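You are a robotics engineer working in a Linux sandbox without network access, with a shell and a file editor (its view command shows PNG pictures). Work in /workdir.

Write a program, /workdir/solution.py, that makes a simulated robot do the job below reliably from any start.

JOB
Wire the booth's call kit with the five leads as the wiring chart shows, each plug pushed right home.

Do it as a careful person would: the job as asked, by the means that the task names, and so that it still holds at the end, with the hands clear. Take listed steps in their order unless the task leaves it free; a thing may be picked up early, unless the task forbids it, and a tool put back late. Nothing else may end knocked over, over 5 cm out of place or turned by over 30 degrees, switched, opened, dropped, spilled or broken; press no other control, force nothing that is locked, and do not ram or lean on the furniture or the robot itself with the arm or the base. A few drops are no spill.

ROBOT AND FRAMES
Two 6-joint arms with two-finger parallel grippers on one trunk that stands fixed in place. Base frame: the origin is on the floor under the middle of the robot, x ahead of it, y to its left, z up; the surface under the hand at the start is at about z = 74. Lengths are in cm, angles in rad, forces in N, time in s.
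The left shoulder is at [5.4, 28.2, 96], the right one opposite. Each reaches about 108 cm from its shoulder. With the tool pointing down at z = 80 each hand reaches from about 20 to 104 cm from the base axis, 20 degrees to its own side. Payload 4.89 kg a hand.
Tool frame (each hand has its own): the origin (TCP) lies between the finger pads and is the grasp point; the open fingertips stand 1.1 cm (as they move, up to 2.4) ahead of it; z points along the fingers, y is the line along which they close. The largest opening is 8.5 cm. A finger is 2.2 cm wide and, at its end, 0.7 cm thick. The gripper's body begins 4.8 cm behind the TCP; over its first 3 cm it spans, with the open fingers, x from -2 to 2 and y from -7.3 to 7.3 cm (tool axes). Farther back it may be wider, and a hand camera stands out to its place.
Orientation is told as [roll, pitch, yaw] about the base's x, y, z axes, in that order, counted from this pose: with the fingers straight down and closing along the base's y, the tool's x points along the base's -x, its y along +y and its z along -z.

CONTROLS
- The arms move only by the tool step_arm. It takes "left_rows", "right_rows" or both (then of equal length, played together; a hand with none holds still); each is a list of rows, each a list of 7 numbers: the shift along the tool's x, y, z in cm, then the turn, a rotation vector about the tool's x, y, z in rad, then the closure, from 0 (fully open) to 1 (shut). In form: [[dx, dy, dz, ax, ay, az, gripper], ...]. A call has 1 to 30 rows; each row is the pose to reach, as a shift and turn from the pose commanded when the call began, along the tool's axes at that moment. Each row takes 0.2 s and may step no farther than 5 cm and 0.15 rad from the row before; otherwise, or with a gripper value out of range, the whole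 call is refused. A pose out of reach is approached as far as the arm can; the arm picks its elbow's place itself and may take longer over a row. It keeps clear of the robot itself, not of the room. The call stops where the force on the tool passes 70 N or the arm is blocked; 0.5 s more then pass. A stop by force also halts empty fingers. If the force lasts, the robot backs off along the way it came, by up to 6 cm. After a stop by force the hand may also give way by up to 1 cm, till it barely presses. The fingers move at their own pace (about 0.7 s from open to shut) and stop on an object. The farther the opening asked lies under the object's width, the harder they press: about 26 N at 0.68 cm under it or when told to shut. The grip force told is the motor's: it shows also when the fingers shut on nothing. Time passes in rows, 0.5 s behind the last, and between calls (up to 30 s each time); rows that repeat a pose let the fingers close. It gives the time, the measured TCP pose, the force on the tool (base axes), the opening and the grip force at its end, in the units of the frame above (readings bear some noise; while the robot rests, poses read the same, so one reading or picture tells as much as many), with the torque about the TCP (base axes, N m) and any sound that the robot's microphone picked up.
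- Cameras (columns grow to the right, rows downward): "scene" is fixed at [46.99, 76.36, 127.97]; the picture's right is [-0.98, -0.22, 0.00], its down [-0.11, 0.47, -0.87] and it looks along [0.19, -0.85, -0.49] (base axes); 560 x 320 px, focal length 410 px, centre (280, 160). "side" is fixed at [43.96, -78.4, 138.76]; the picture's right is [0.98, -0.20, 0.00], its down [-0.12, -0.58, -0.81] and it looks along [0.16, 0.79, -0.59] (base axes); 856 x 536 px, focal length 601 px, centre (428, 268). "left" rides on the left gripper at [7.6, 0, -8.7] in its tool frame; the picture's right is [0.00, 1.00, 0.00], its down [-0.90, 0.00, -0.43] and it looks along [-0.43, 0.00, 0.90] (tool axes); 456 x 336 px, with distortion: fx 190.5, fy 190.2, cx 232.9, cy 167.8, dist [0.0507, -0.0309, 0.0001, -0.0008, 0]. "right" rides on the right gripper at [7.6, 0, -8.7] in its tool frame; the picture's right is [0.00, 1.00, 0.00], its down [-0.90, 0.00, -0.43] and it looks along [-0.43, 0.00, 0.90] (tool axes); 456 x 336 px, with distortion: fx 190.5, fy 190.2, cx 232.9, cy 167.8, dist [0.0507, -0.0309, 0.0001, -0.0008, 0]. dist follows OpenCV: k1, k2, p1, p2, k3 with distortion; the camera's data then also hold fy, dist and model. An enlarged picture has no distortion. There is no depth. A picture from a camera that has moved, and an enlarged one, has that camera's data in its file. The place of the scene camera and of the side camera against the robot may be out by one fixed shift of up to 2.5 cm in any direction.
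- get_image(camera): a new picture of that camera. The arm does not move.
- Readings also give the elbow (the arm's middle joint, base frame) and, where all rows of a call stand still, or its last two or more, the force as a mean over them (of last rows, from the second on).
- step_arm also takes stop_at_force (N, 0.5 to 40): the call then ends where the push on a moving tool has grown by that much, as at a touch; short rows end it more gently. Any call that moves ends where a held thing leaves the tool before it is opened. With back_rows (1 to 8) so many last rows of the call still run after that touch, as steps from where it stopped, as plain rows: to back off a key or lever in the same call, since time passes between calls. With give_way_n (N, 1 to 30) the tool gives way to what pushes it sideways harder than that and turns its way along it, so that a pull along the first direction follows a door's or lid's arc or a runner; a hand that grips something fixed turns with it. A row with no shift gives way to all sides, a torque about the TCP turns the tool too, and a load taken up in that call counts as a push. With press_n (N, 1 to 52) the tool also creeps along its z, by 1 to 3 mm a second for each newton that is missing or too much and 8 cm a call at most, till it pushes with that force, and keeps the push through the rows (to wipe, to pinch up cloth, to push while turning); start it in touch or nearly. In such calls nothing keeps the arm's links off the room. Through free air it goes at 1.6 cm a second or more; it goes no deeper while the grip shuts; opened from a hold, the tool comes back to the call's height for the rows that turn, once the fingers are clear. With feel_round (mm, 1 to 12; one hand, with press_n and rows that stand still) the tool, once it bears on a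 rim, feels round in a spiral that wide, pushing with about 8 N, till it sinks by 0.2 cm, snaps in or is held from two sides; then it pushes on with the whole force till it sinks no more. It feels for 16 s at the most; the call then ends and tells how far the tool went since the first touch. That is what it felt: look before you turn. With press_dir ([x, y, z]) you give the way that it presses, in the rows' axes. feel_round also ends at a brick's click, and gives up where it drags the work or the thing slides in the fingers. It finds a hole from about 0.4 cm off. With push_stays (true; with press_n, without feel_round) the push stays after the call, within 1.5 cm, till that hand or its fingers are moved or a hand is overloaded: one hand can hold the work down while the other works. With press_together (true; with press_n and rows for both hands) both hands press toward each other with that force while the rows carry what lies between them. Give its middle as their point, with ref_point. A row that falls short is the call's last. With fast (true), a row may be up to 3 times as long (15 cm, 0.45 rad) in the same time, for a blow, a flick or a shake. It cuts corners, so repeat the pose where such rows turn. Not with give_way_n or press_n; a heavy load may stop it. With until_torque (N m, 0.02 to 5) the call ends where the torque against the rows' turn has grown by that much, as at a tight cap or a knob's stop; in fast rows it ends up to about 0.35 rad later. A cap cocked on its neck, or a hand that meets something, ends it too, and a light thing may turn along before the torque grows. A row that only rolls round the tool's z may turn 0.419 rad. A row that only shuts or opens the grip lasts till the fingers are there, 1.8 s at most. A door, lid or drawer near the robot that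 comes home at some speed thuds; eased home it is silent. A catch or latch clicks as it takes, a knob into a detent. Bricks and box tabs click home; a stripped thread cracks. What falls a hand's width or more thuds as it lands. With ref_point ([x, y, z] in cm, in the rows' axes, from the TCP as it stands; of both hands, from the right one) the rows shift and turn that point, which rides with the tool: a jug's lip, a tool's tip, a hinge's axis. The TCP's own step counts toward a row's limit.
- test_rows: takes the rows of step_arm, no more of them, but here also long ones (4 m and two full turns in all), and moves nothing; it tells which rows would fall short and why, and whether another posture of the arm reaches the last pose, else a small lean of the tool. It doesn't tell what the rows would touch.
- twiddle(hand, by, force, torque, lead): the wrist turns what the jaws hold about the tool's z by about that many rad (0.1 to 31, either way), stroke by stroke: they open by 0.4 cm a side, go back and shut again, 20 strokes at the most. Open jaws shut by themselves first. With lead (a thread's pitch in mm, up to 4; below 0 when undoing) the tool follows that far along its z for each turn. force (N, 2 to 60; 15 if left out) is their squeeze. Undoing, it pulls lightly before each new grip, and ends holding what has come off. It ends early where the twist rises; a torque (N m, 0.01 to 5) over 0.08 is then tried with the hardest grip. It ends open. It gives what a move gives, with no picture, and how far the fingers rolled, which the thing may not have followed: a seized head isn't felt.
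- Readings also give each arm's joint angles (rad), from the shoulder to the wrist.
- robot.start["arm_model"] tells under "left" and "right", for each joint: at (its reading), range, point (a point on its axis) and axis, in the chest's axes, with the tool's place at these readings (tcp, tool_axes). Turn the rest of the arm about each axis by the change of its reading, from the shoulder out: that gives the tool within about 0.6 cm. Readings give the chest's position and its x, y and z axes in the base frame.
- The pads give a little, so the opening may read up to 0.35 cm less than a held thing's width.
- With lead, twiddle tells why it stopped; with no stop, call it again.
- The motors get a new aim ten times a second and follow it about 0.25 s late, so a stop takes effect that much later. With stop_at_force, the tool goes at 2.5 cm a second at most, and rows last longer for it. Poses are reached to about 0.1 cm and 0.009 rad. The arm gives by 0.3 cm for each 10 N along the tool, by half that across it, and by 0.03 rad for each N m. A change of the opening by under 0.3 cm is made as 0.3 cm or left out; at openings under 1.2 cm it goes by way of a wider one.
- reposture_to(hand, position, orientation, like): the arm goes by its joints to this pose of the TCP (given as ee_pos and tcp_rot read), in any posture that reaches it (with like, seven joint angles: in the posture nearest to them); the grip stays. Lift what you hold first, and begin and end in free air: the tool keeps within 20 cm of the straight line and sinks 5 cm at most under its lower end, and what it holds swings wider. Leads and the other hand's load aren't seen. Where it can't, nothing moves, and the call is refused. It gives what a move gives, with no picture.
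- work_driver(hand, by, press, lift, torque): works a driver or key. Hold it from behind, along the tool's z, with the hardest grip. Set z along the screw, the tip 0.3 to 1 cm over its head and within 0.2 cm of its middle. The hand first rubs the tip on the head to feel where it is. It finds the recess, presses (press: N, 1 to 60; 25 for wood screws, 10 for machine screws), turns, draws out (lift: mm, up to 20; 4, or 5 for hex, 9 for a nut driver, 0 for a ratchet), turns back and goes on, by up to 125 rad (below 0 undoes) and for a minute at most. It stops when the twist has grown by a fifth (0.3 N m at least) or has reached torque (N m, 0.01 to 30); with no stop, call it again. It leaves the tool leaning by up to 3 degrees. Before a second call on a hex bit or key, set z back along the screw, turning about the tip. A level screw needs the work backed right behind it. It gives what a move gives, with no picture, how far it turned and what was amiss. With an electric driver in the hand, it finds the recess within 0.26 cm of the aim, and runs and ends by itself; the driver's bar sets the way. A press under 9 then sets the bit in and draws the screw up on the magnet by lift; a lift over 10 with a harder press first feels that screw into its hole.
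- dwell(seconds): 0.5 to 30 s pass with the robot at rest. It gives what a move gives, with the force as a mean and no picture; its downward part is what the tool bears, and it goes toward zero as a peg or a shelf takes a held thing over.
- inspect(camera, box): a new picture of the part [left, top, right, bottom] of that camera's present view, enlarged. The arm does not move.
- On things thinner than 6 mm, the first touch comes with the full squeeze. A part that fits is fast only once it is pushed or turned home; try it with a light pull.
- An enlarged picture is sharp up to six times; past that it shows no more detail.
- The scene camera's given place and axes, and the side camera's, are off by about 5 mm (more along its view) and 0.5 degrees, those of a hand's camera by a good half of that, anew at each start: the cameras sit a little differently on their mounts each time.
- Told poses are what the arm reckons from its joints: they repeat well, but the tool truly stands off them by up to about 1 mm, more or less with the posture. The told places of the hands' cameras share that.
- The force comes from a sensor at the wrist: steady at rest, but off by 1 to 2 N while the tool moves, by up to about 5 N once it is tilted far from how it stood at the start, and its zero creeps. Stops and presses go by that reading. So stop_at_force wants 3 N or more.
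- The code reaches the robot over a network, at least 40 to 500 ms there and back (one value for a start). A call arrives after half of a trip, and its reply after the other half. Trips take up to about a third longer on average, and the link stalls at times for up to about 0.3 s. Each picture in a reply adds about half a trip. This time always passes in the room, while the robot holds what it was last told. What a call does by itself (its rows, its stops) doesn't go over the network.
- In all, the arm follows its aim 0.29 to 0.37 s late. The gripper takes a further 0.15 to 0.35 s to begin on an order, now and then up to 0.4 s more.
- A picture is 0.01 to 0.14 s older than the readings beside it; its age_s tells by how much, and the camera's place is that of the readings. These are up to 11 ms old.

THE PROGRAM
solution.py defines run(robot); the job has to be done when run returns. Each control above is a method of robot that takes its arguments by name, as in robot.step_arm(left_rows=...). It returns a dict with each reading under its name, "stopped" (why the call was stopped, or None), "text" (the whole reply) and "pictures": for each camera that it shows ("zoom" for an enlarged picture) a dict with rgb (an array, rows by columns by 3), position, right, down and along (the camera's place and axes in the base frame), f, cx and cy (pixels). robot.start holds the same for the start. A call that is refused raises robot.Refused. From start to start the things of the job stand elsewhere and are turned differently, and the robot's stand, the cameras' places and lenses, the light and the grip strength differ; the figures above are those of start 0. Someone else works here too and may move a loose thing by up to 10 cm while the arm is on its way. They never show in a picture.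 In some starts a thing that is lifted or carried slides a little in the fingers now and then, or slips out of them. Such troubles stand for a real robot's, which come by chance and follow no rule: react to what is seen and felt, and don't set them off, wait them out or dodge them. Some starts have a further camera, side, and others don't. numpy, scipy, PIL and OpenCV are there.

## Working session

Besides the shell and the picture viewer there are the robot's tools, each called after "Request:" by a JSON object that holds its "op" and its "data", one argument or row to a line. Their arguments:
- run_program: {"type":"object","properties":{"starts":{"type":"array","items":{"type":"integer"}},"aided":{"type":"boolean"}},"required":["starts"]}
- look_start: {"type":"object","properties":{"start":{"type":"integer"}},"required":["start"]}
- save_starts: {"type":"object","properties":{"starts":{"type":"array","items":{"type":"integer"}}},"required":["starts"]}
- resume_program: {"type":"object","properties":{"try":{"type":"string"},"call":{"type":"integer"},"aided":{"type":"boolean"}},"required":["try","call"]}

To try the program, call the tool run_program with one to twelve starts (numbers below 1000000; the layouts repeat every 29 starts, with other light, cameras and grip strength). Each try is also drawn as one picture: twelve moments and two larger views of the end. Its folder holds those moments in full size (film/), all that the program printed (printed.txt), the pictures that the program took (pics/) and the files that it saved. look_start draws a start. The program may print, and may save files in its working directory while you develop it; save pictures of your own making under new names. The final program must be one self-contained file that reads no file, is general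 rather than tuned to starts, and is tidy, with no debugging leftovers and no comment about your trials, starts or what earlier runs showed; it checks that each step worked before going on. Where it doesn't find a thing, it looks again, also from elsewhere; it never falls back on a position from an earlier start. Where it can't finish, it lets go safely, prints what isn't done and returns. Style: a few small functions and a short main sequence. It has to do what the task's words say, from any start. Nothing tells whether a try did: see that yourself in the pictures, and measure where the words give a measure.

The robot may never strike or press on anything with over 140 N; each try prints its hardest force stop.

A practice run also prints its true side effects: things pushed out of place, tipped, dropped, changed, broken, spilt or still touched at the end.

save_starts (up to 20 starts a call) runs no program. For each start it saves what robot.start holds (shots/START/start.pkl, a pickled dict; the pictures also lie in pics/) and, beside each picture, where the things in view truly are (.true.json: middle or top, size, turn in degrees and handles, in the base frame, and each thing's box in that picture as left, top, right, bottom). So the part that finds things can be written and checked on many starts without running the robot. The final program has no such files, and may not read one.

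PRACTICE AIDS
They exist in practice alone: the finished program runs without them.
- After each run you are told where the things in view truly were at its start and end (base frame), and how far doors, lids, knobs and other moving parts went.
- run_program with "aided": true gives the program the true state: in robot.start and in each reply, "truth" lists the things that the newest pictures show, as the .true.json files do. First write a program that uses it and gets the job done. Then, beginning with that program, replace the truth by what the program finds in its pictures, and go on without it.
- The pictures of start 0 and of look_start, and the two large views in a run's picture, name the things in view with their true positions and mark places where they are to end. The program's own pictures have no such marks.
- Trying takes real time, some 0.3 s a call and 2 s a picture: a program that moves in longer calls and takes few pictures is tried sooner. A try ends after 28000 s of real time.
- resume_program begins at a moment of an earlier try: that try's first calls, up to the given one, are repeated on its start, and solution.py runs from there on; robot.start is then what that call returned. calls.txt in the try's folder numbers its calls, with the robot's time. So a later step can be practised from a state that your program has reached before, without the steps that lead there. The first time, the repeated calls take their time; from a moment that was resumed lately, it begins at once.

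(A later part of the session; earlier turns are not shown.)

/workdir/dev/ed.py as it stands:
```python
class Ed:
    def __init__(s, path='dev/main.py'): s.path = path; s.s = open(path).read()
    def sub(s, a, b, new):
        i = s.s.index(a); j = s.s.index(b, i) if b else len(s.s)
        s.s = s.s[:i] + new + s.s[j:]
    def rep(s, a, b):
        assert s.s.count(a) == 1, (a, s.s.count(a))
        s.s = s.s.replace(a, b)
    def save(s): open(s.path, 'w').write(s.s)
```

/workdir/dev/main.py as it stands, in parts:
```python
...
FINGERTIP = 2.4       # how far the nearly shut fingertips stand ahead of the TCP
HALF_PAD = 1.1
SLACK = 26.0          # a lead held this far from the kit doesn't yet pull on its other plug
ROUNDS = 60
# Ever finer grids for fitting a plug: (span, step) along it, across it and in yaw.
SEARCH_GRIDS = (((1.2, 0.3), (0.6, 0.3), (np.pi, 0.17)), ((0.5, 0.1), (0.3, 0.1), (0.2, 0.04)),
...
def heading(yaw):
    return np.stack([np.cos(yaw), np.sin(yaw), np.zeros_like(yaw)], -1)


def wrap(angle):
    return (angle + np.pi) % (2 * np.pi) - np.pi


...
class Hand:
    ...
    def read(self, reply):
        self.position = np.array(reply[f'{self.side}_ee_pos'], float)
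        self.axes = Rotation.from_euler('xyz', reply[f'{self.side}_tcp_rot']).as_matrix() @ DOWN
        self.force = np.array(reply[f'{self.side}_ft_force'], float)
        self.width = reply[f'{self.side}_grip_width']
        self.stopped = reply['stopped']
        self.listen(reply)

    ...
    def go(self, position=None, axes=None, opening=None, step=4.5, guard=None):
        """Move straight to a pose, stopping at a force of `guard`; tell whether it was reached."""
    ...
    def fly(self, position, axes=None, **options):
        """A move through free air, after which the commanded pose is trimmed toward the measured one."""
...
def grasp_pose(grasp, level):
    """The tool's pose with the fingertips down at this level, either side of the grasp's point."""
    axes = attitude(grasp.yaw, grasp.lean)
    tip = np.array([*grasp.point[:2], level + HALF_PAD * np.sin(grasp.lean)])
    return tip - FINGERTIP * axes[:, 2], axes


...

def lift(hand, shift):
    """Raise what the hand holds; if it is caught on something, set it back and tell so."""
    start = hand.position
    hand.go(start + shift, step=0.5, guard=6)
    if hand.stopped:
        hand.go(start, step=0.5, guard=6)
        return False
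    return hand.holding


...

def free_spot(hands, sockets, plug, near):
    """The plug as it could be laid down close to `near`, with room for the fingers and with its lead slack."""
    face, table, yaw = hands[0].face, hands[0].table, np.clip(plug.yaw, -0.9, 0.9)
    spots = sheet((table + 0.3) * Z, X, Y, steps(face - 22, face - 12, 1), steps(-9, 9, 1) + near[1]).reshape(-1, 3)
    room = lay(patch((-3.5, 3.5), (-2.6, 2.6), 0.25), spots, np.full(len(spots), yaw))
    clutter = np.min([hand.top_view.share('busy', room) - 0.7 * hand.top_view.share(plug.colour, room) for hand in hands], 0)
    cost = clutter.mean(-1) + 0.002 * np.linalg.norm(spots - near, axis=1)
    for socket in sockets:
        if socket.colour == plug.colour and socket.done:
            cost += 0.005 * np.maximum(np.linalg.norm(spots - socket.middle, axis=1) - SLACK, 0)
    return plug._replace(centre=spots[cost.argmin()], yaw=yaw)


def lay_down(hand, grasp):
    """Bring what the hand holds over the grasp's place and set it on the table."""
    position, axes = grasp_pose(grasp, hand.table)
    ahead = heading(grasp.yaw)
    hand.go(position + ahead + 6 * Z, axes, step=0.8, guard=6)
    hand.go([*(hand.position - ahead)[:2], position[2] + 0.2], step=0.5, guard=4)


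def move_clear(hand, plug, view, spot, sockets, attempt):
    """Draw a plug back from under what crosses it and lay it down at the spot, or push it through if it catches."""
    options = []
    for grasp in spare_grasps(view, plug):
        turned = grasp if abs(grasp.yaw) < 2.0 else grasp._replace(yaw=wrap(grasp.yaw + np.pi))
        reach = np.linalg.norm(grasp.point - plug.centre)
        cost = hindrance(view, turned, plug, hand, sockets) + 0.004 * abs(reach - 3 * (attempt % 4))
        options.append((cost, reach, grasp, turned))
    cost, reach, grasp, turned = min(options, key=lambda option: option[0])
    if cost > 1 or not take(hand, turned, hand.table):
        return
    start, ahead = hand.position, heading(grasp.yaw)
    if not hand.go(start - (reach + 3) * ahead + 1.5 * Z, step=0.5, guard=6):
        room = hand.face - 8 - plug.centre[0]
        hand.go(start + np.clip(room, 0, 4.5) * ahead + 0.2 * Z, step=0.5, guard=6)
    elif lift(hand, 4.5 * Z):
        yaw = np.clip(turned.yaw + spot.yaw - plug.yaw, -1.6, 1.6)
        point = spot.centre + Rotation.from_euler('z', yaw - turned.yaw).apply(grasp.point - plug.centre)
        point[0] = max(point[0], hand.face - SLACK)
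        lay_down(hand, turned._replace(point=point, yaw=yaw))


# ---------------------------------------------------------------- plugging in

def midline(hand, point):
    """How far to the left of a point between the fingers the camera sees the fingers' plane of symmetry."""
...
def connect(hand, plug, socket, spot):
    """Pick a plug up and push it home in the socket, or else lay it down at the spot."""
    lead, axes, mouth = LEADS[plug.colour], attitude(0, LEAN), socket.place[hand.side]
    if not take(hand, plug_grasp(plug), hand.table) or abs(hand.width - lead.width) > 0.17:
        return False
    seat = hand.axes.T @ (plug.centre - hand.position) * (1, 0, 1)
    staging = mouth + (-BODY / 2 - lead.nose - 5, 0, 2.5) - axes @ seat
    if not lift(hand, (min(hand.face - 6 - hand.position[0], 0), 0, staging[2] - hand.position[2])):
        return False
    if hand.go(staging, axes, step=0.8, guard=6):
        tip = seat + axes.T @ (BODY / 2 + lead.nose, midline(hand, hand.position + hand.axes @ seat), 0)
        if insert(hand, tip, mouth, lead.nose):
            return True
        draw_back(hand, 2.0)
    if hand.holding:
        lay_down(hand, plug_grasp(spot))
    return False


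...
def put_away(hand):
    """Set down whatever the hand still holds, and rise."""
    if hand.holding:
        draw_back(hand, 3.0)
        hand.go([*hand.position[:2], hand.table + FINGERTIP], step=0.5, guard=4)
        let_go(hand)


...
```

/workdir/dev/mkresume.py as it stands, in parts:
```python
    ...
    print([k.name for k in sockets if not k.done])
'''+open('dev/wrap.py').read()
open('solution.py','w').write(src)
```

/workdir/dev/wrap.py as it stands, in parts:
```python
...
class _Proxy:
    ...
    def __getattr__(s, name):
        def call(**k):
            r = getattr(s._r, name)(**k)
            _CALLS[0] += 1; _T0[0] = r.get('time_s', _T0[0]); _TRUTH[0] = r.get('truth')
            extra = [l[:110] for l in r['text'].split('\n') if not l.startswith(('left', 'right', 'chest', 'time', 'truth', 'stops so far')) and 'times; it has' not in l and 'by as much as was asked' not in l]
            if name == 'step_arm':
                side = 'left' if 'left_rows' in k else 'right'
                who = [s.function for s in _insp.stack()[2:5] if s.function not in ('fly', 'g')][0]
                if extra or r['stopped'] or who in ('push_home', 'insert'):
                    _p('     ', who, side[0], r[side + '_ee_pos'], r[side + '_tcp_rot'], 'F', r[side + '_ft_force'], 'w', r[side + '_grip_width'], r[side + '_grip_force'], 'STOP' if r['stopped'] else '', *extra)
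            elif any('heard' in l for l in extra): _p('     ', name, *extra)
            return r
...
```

View /workdir/v/m.png

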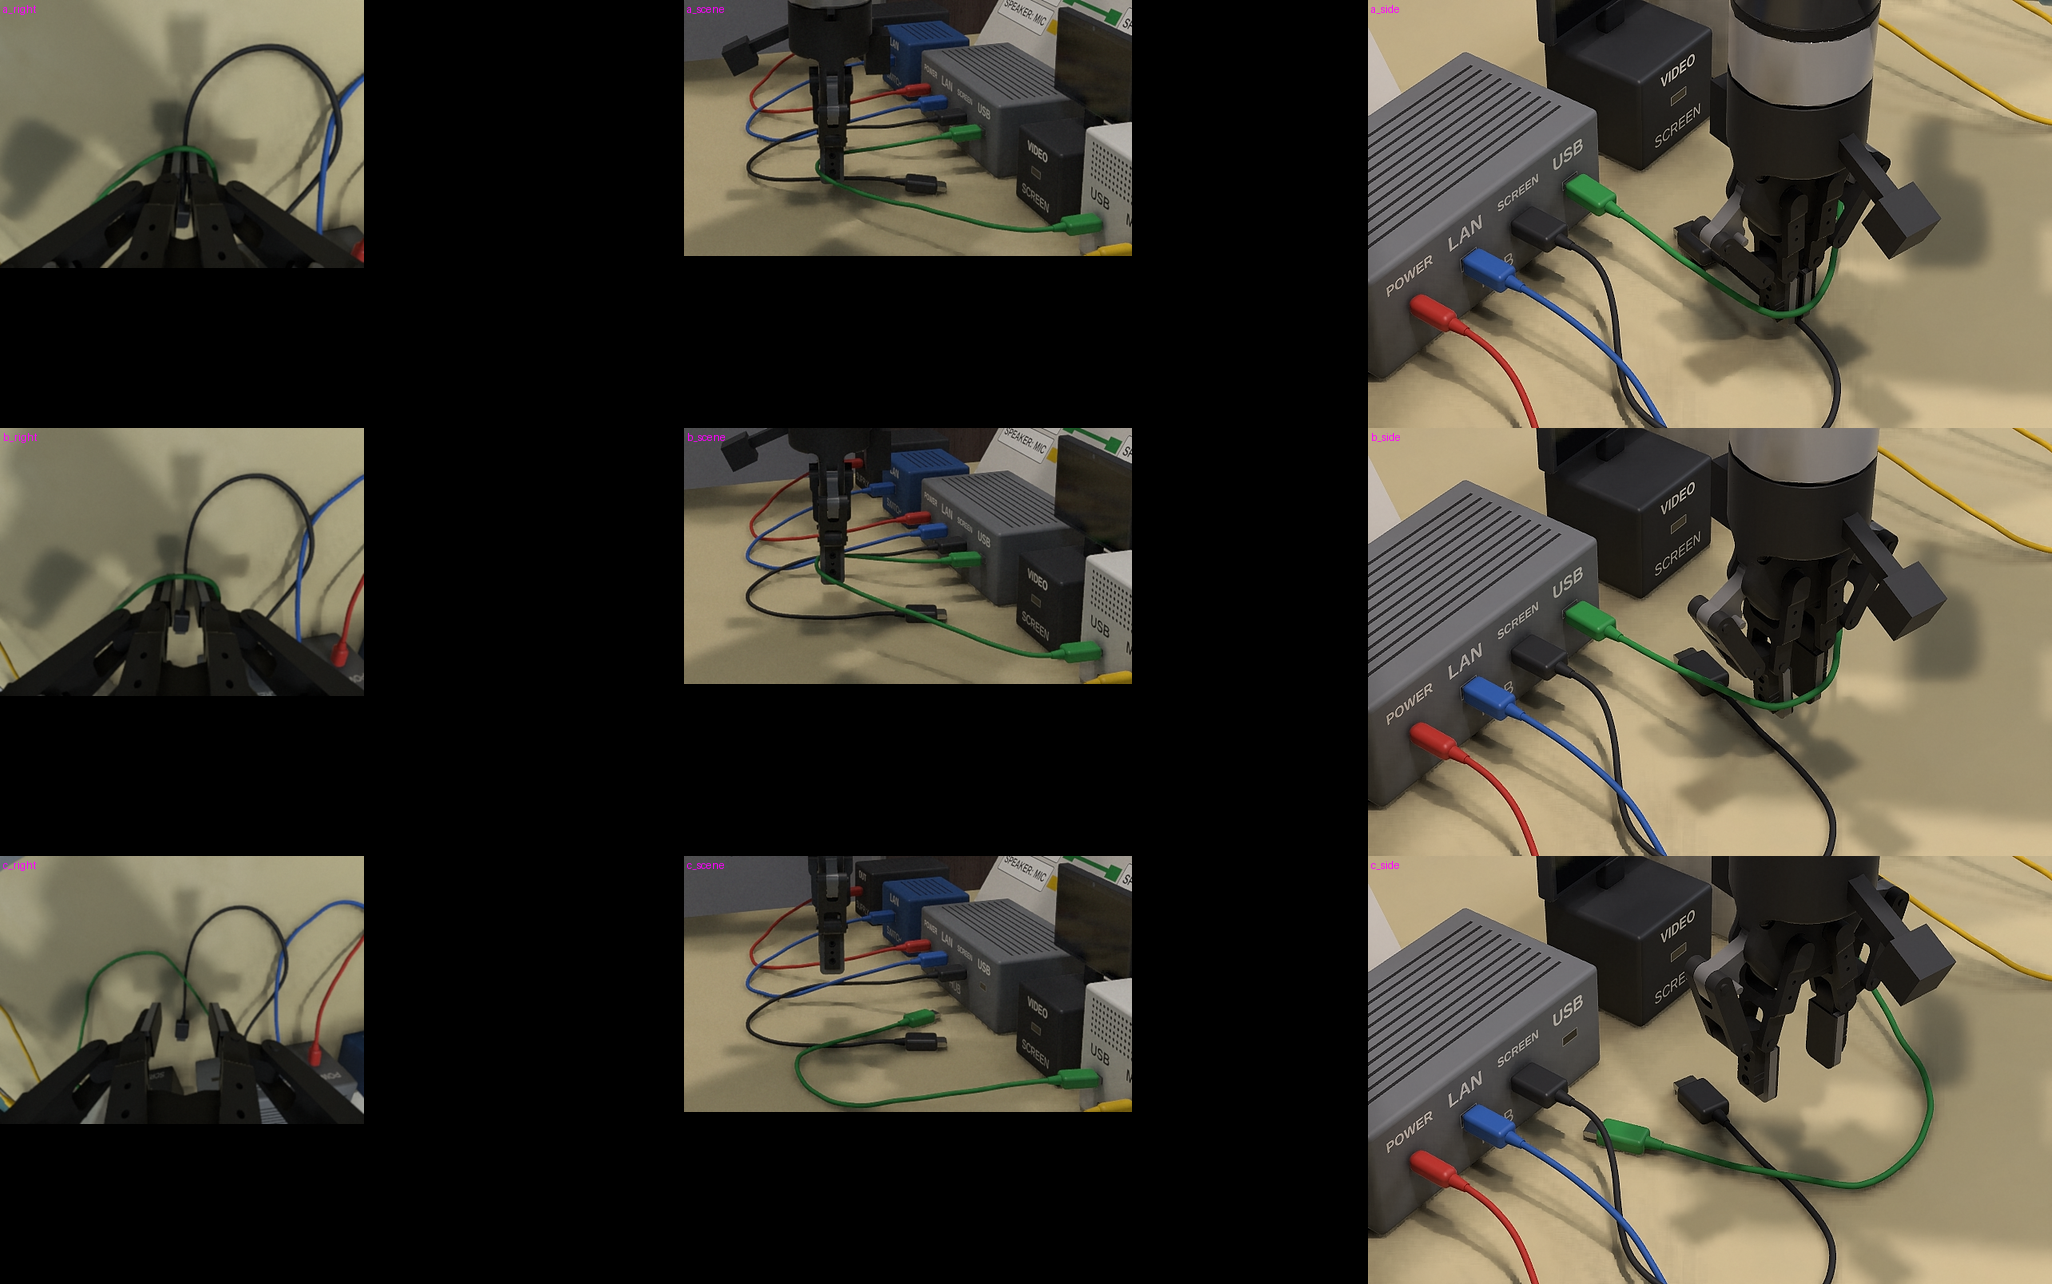

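```bash
cd /workdir && cat > dev/e41.py <<'E'
from ed import Ed
e = Ed()
e.sub('def lift(', 'def free_spot', '''def tow(hand, position, axes=None, step=0.5, pull=PULL):
    """Move what the hand holds; if a lead comes taut on the way, give it slack again and tell so."""
    start = hand.position
    hand.go(position, axes, step=step, guard=pull)
    if not hand.stopped:
        return hand.holding
    way = start - hand.position
    hand.go(hand.position + 3 * way / max(np.linalg.norm(way), 3), step=0.5)
    return False


def set_down(hand, back=0.0):
    """Lower what the hand holds onto the table, drawing it back a little to keep its cable straight."""
    ahead = -hand.axes[:, 0] * (1, 1, 0)
    level = hand.table + 0.2 + FINGERTIP * abs(hand.axes[2, 2]) + HALF_PAD * abs(hand.axes[2, 0])
    hand.go([*(hand.position - back * ahead)[:2], level], step=0.5, guard=4)


def let_go(hand):
    """Open a little and rise clear of the table and the kit; only then do the fingers open wider."""
    if hand.opening == 0:
        hand.go(opening=max(hand.width, 1.0) + 0.8)
    hand.go(hand.position + (-0.3, 0, 3), step=1.0)
    hand.fly([min(hand.position[0], hand.face - 5), hand.position[1], max(hand.position[2], hand.table + 20)])
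    hand.opening = 4.0


''')
e.sub('def lay_down(', 'def move_clear', '''def lay_down(hand, grasp):
    """Bring what the hand holds over the grasp's place, or as near as its lead allows, and set it on the table."""
    position, axes = grasp_pose(grasp, hand.table)
    slack = tow(hand, position + heading(grasp.yaw) + 6 * Z, axes, step=0.8)
    set_down(hand, back=1.0 if slack else 0.0)


''')
e.rep('''lay it down at the spot, or push it through if it catches."""''', '''lay it down at the spot; later attempts go other ways."""''')
e.sub('    start, ahead = hand.position, heading(grasp.yaw)\n', '\n\n# ---------------------------------------------------------------- plugging in', '''    legs = [1.5 * Z - (reach + 3) * heading(grasp.yaw), 4.5 * Z][::-1 if attempt % 3 == 2 else 1]
    if not all(tow(hand, hand.position + leg, pull=np.clip(attempt, PULL, 2.5 * PULL)) for leg in legs):
        set_down(hand)
        return
    yaw = np.clip(turned.yaw + spot.yaw - plug.yaw, -1.6, 1.6)
    point = spot.centre + Rotation.from_euler('z', yaw - turned.yaw).apply(grasp.point - plug.centre)
    point[0] = max(point[0], hand.face - SLACK)
    lay_down(hand, turned._replace(point=point, yaw=yaw))
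''')
e.rep('''    if not lift(hand, (min(hand.face - 6 - hand.position[0], 0), 0, staging[2] - hand.position[2])):
        return False
    if hand.go(staging, axes, step=0.8, guard=6):
''', '''    if not tow(hand, [min(hand.face - 6, hand.position[0]), hand.position[1], staging[2]]):
        set_down(hand)
        return False
    if tow(hand, staging, axes, step=0.8):
''')
e.rep('''        hand.go([*hand.position[:2], hand.table + FINGERTIP], step=0.5, guard=4)
''', '''        set_down(hand)
''')
e.rep('''ROUNDS = 60
''', '''PULL = 4.5            # a pull (N) that doesn't yet draw a plug out of its socket
ROUNDS = 60
''')
e.save()
w = Ed('dev/wrap.py')
w.rep("if s.function not in ('fly', 'g')][0]", "if s.function not in ('fly', 'g', '<genexpr>')][0]")
w.save()
E
python dev/e41.py && python dev/mkresume.py runs/021_start246 5 && sed -i 's/attempt % 3 == 2/attempt % 3 != 2/' solution.py && python -c "import ast;ast.parse(open('solution.py').read())"
```

```text
(no output)
```

Request:
{"op": "resume_program", "data": {
  "try": "021_start246",
  "call": 323,
  "aided": true
}}

```text
start 246: the program ran to its end; ended at 1059 s after 318 calls; force stops 0; side effects: none; picture: runs/024_start246/film.png
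truly, at the start (base frame, cm): blue lead middle [45.6, 0.9, 74.5]; blue plug middle [52.9, 12.1, 74.6], turned -57.0 degrees; blue plug middle [57.9, 3.6, 74.7], turned -51.0 degrees; red lead middle [44.3, 20.6, 74.3]; red plug middle [53.0, 30.0, 74.6], turned -65.0 degrees; red plug middle [57.1, 21.4, 74.6], turned -65.0 degrees; black lead middle [49.1, -6.1, 74.3]; black plug middle [60.8, -1.2, 74.6], turned -86.0 degrees; black plug middle [61.0, -10.7, 74.6], turned -89.0 degrees; green lead middle [47.7, -8.9, 74.5]; green plug middle [60.0, -5.1, 74.5], turned -93.0 degrees; green plug middle [58.9, -14.6, 74.5], turned -97.0 degrees; yellow lead middle [49.8, -42.6, 74.3]; yellow plug middle [62.1, -38.4, 74.5], turned -93.0 degrees; yellow plug middle [61.6, -48.0, 74.5], turned -93.0 degrees; wiring chart middle [90.6, 11.2, 87.3], turned -92.0 degrees
truly, at the end (base frame, cm): blue lead middle [54.2, 7.9, 75.8]; blue plug middle [64.9, 18.8, 78.0], turned -85.0 degrees; blue plug middle [65.1, 2.8, 77.9], turned -90.0 degrees; red lead middle [54.5, 19.2, 75.9]; red plug middle [64.8, 31.0, 78.0], turned -90.0 degrees; red plug middle [65.0, 7.4, 78.0], turned -90.0 degrees; black lead middle [53.6, -9.5, 76.2]; black plug middle [64.9, -1.9, 77.9], turned -86.0 degrees; black plug middle [64.9, -17.5, 78.0], turned -90.0 degrees; green lead middle [54.2, -17.3, 76.2]; green plug middle [64.9, -6.4, 78.1], turned -90.0 degrees; green plug middle [65.0, -28.0, 78.0], turned -90.0 degrees; yellow lead middle [53.2, -37.8, 76.0]; yellow plug middle [65.1, -33.0, 78.0], turned -90.0 degrees; yellow plug middle [65.1, -43.0, 78.0], turned -90.0 degrees; tap bonnet middle [73.0, -61.0, 76.3], turned -90.0 degrees
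[]
```

```bash
cd /workdir && grep -v "push_home\|insert\|midline\|truth\|plug_in_socket\|choose\|overview\|close_look\|-> None" runs/024_start246/trace.txt | cut -c1-150
```

```text
[9 547s] hindrance #2 G(53.3,0.1,39,l0.2,w1.7) green(53.56,0.25,39;0.89) right  -> 0.320
[9 547s] > move_clear right green(53.56,0.25,39;0.89) #2 green(53.52,-5.63,39;0.89)  0
[14 558s] take right G(46.9,-8.9,66,l0.0,w0.4) 73.986 -> True
[16 563s]       tow r [45.62, -11.68, 81.36] [-0.002, 0.0, 1.156] F [2.1, 1.2, 0.1] w 0.24 36.1 STOP
[28 583s] hindrance #5 G(53.2,-0.1,50,l0.2,w1.7) green(53.38,0.15,50;0.90) right  -> 0.417
[28 583s] > move_clear right green(53.38,0.15,50;0.90) #5 green(54.52,-5.16,50;0.90)  1
[32 593s]       take r [46.77, -10.45, 76.44] [0.002, -0.002, 1.117] F [-0.1, -0.1, 0.7] w 1.37 0.1 STOP
[33 594s] take right G(46.8,-10.4,64,l0.0,w0.4) 73.986 -> True
[35 600s]       tow r [45.54, -13.15, 81.31] [0.002, -0.003, 1.117] F [2.3, 1.5, -0.1] w 0.24 36.0 STOP
[47 618s] hindrance #8 G(52.8,-0.8,55,l0.2,w1.7) green(52.99,-0.52,55;0.90) right  -> 0.445
[47 618s] > move_clear right green(52.99,-0.52,55;0.90) #8 green(53.52,-5.96,52;0.90)  2
[52 629s] take right G(50.4,-4.2,57,l0.0,w0.4) 73.986 -> True
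[53 631s]       tow r [49.51, -5.79, 76.8] [-0.001, 0.0, 0.993] F [2.3, 1.2, 0.7] w 0.24 35.2 STOP
[66 649s] hindrance #11 G(52.8,-0.8,56,l0.2,w1.7) green(52.96,-0.59,56;0.91) right  -> 0.469
[66 649s] > move_clear right green(52.96,-0.59,56;0.91) #11 green(53.52,-6.07,52;0.91)  3
[71 659s] take right G(46.7,-11.4,63,l0.0,w0.4) 73.986 -> True
[73 664s]       tow r [45.62, -13.56, 81.11] [0.0, -0.002, 1.089] F [2.0, 1.3, -0.6] w 0.24 35.1 STOP
[85 682s] hindrance #14 G(52.8,-1.1,55,l0.2,w1.7) green(52.95,-0.89,55;0.91) right  -> 0.517
[85 682s] > move_clear right green(52.95,-0.89,55;0.91) #14 green(53.52,-6.34,52;0.91)  4
[89 691s]       take r [46.61, -11.62, 76.44] [-0.002, 0.0, 1.115] F [-0.1, -1.2, -0.2] w 1.32 0.0 STOP
[90 693s] take right G(46.6,-11.6,64,l0.0,w0.4) 73.986 -> True
[92 698s]       tow r [45.7, -13.54, 81.17] [-0.003, -0.002, 1.115] F [2.1, 1.4, 0.6] w 0.24 35.8 STOP
[104 716s] hindrance #17 G(53.1,-1.2,55,l0.2,w1.7) green(53.23,-0.99,55;0.89) right  -> 0.487
[104 716s] > move_clear right green(53.23,-0.99,55;0.89) #17 green(53.52,-6.43,52;0.89)  5
[109 727s] take right G(50.1,-5.5,57,l0.0,w0.4) 73.986 -> True
[110 729s]       tow r [49.25, -7.12, 76.89] [-0.002, -0.005, 0.991] F [3.0, 1.6, -0.2] w 0.19 35.8 STOP
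[123 748s] hindrance #20 G(52.7,-1.3,60,l0.2,w1.7) green(52.87,-1.02,60;0.93) right  -> 0.505
[123 748s] > move_clear right green(52.87,-1.02,60;0.93) #20 green(54.52,-5.61,52;0.93)  6
[127 757s]       take r [50.15, -5.91, 76.44] [-0.003, 0.004, 1.082] F [0.0, -0.6, -0.2] w 1.32 0.1 STOP
[128 759s] take right G(50.2,-5.8,62,l0.0,w0.4) 73.986 -> True
[130 764s]       tow r [49.37, -7.65, 81.46] [-0.005, 0.002, 1.081] F [3.4, 2.0, -1.0] w 0.24 35.6 STOP
[143 784s] hindrance #23 G(52.6,-1.5,59,l0.2,w1.7) green(52.79,-1.28,59;0.91) right  -> 0.568
[143 784s] > move_clear right green(52.79,-1.28,59;0.91) #23 green(53.52,-6.86,52;0.91)  7
[148 795s] take right G(49.6,-6.9,62,l0.0,w0.4) 73.986 -> True
[150 800s]       tow r [48.78, -8.61, 81.2] [0.003, 0.0, 1.08] F [3.8, 2.9, -1.0] w 0.24 36.0 STOP
[163 820s] hindrance #26 G(52.7,-1.5,61,l0.2,w1.7) green(52.81,-1.28,61;0.90) right  -> 0.517
[163 820s] > move_clear right green(52.81,-1.28,61;0.90) #26 green(53.52,-6.91,52;0.90)  8
[168 830s] take right G(49.7,-7.0,61,l0.0,w0.4) 73.986 -> True
[169 833s]       tow r [48.74, -9.1, 76.92] [0.0, -0.004, 1.064] F [1.8, 2.3, 0.1] w 0.19 35.5 STOP
[182 853s] hindrance #29 G(52.4,-1.7,64,l0.2,w1.7) green(52.52,-1.43,64;0.93) right  -> 0.474
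[182 853s] > move_clear right green(52.52,-1.43,64;0.93) #29 green(53.52,-7.13,52;0.93)  9
[187 864s] take right G(50.6,-5.5,64,l0.0,w0.4) 73.986 -> True
[189 871s]       tow r [47.24, -12.18, 82.36] [0.002, 0.004, 1.124] F [0.1, -0.4, -0.4] w 0.19 36.3  heard: pop
[189 871s] > lay_down right G(50.7,-10.7,52,l0.0,w0.4)
[223 915s] hindrance #42 G(62.7,1.0,-5,l0.2,w1.5) blue(62.98,0.98,-5;0.99) left  -> 2.239
[223 915s] > move_clear left blue(62.98,0.98,-5;0.99) #42 blue(54.52,5.25,-5;0.99)  0
[228 924s] take left G(58.5,1.3,-1,l0.0,w0.4) 74.011 -> True
[230 931s] > lay_down left G(50.0,5.5,-1,l0.0,w0.4)
[241 949s] hindrance #45 G(54.6,5.6,-14,l0.2,w1.5) blue(54.89,5.48,-14;0.98) left  -> 0.000
[241 949s] > connect left blue(54.89,5.48,-14;0.98) HUB: LAN blue(53.52,1.91,-14;0.98)
[246 959s] take left G(54.6,5.6,-14,l0.2,w1.5) 74.011 -> True
[258 980s] connect -> True
[270 994s] hindrance #50 G(53.4,-7.4,50,l0.2,w1.7) green(53.58,-7.17,50;0.99) right  -> 0.000
[270 994s] > connect right green(53.58,-7.17,50;0.99) HUB: USB green(54.52,-11.31,50;0.99)
[275 1004s] take right G(53.4,-7.4,50,l0.2,w1.7) 73.986 -> True
[289 1028s] connect -> True
[318 1058s] real time 765
```

```bash
cd /workdir && cat > dev/e42.py <<'E'
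from ed import Ed
e = Ed()
e.rep('''lay it down at the spot; later attempts go other ways."""''', '''lay it down at the spot; later attempts grip elsewhere."""''')
e.rep('''    legs = [1.5 * Z - (reach + 3) * heading(grasp.yaw), 4.5 * Z][::-1 if attempt % 3 == 2 else 1]
''', '''    legs = 1.5 * Z - (reach + 3) * heading(grasp.yaw), 4.5 * Z
''')
e.save()
E
python dev/e42.py && cp dev/main.py dev/main_v8.py && cat dev/main.py dev/wrap.py > solution.py && python -m pyflakes dev/main.py
```

```text
python3.13: No module named pyflakes
```

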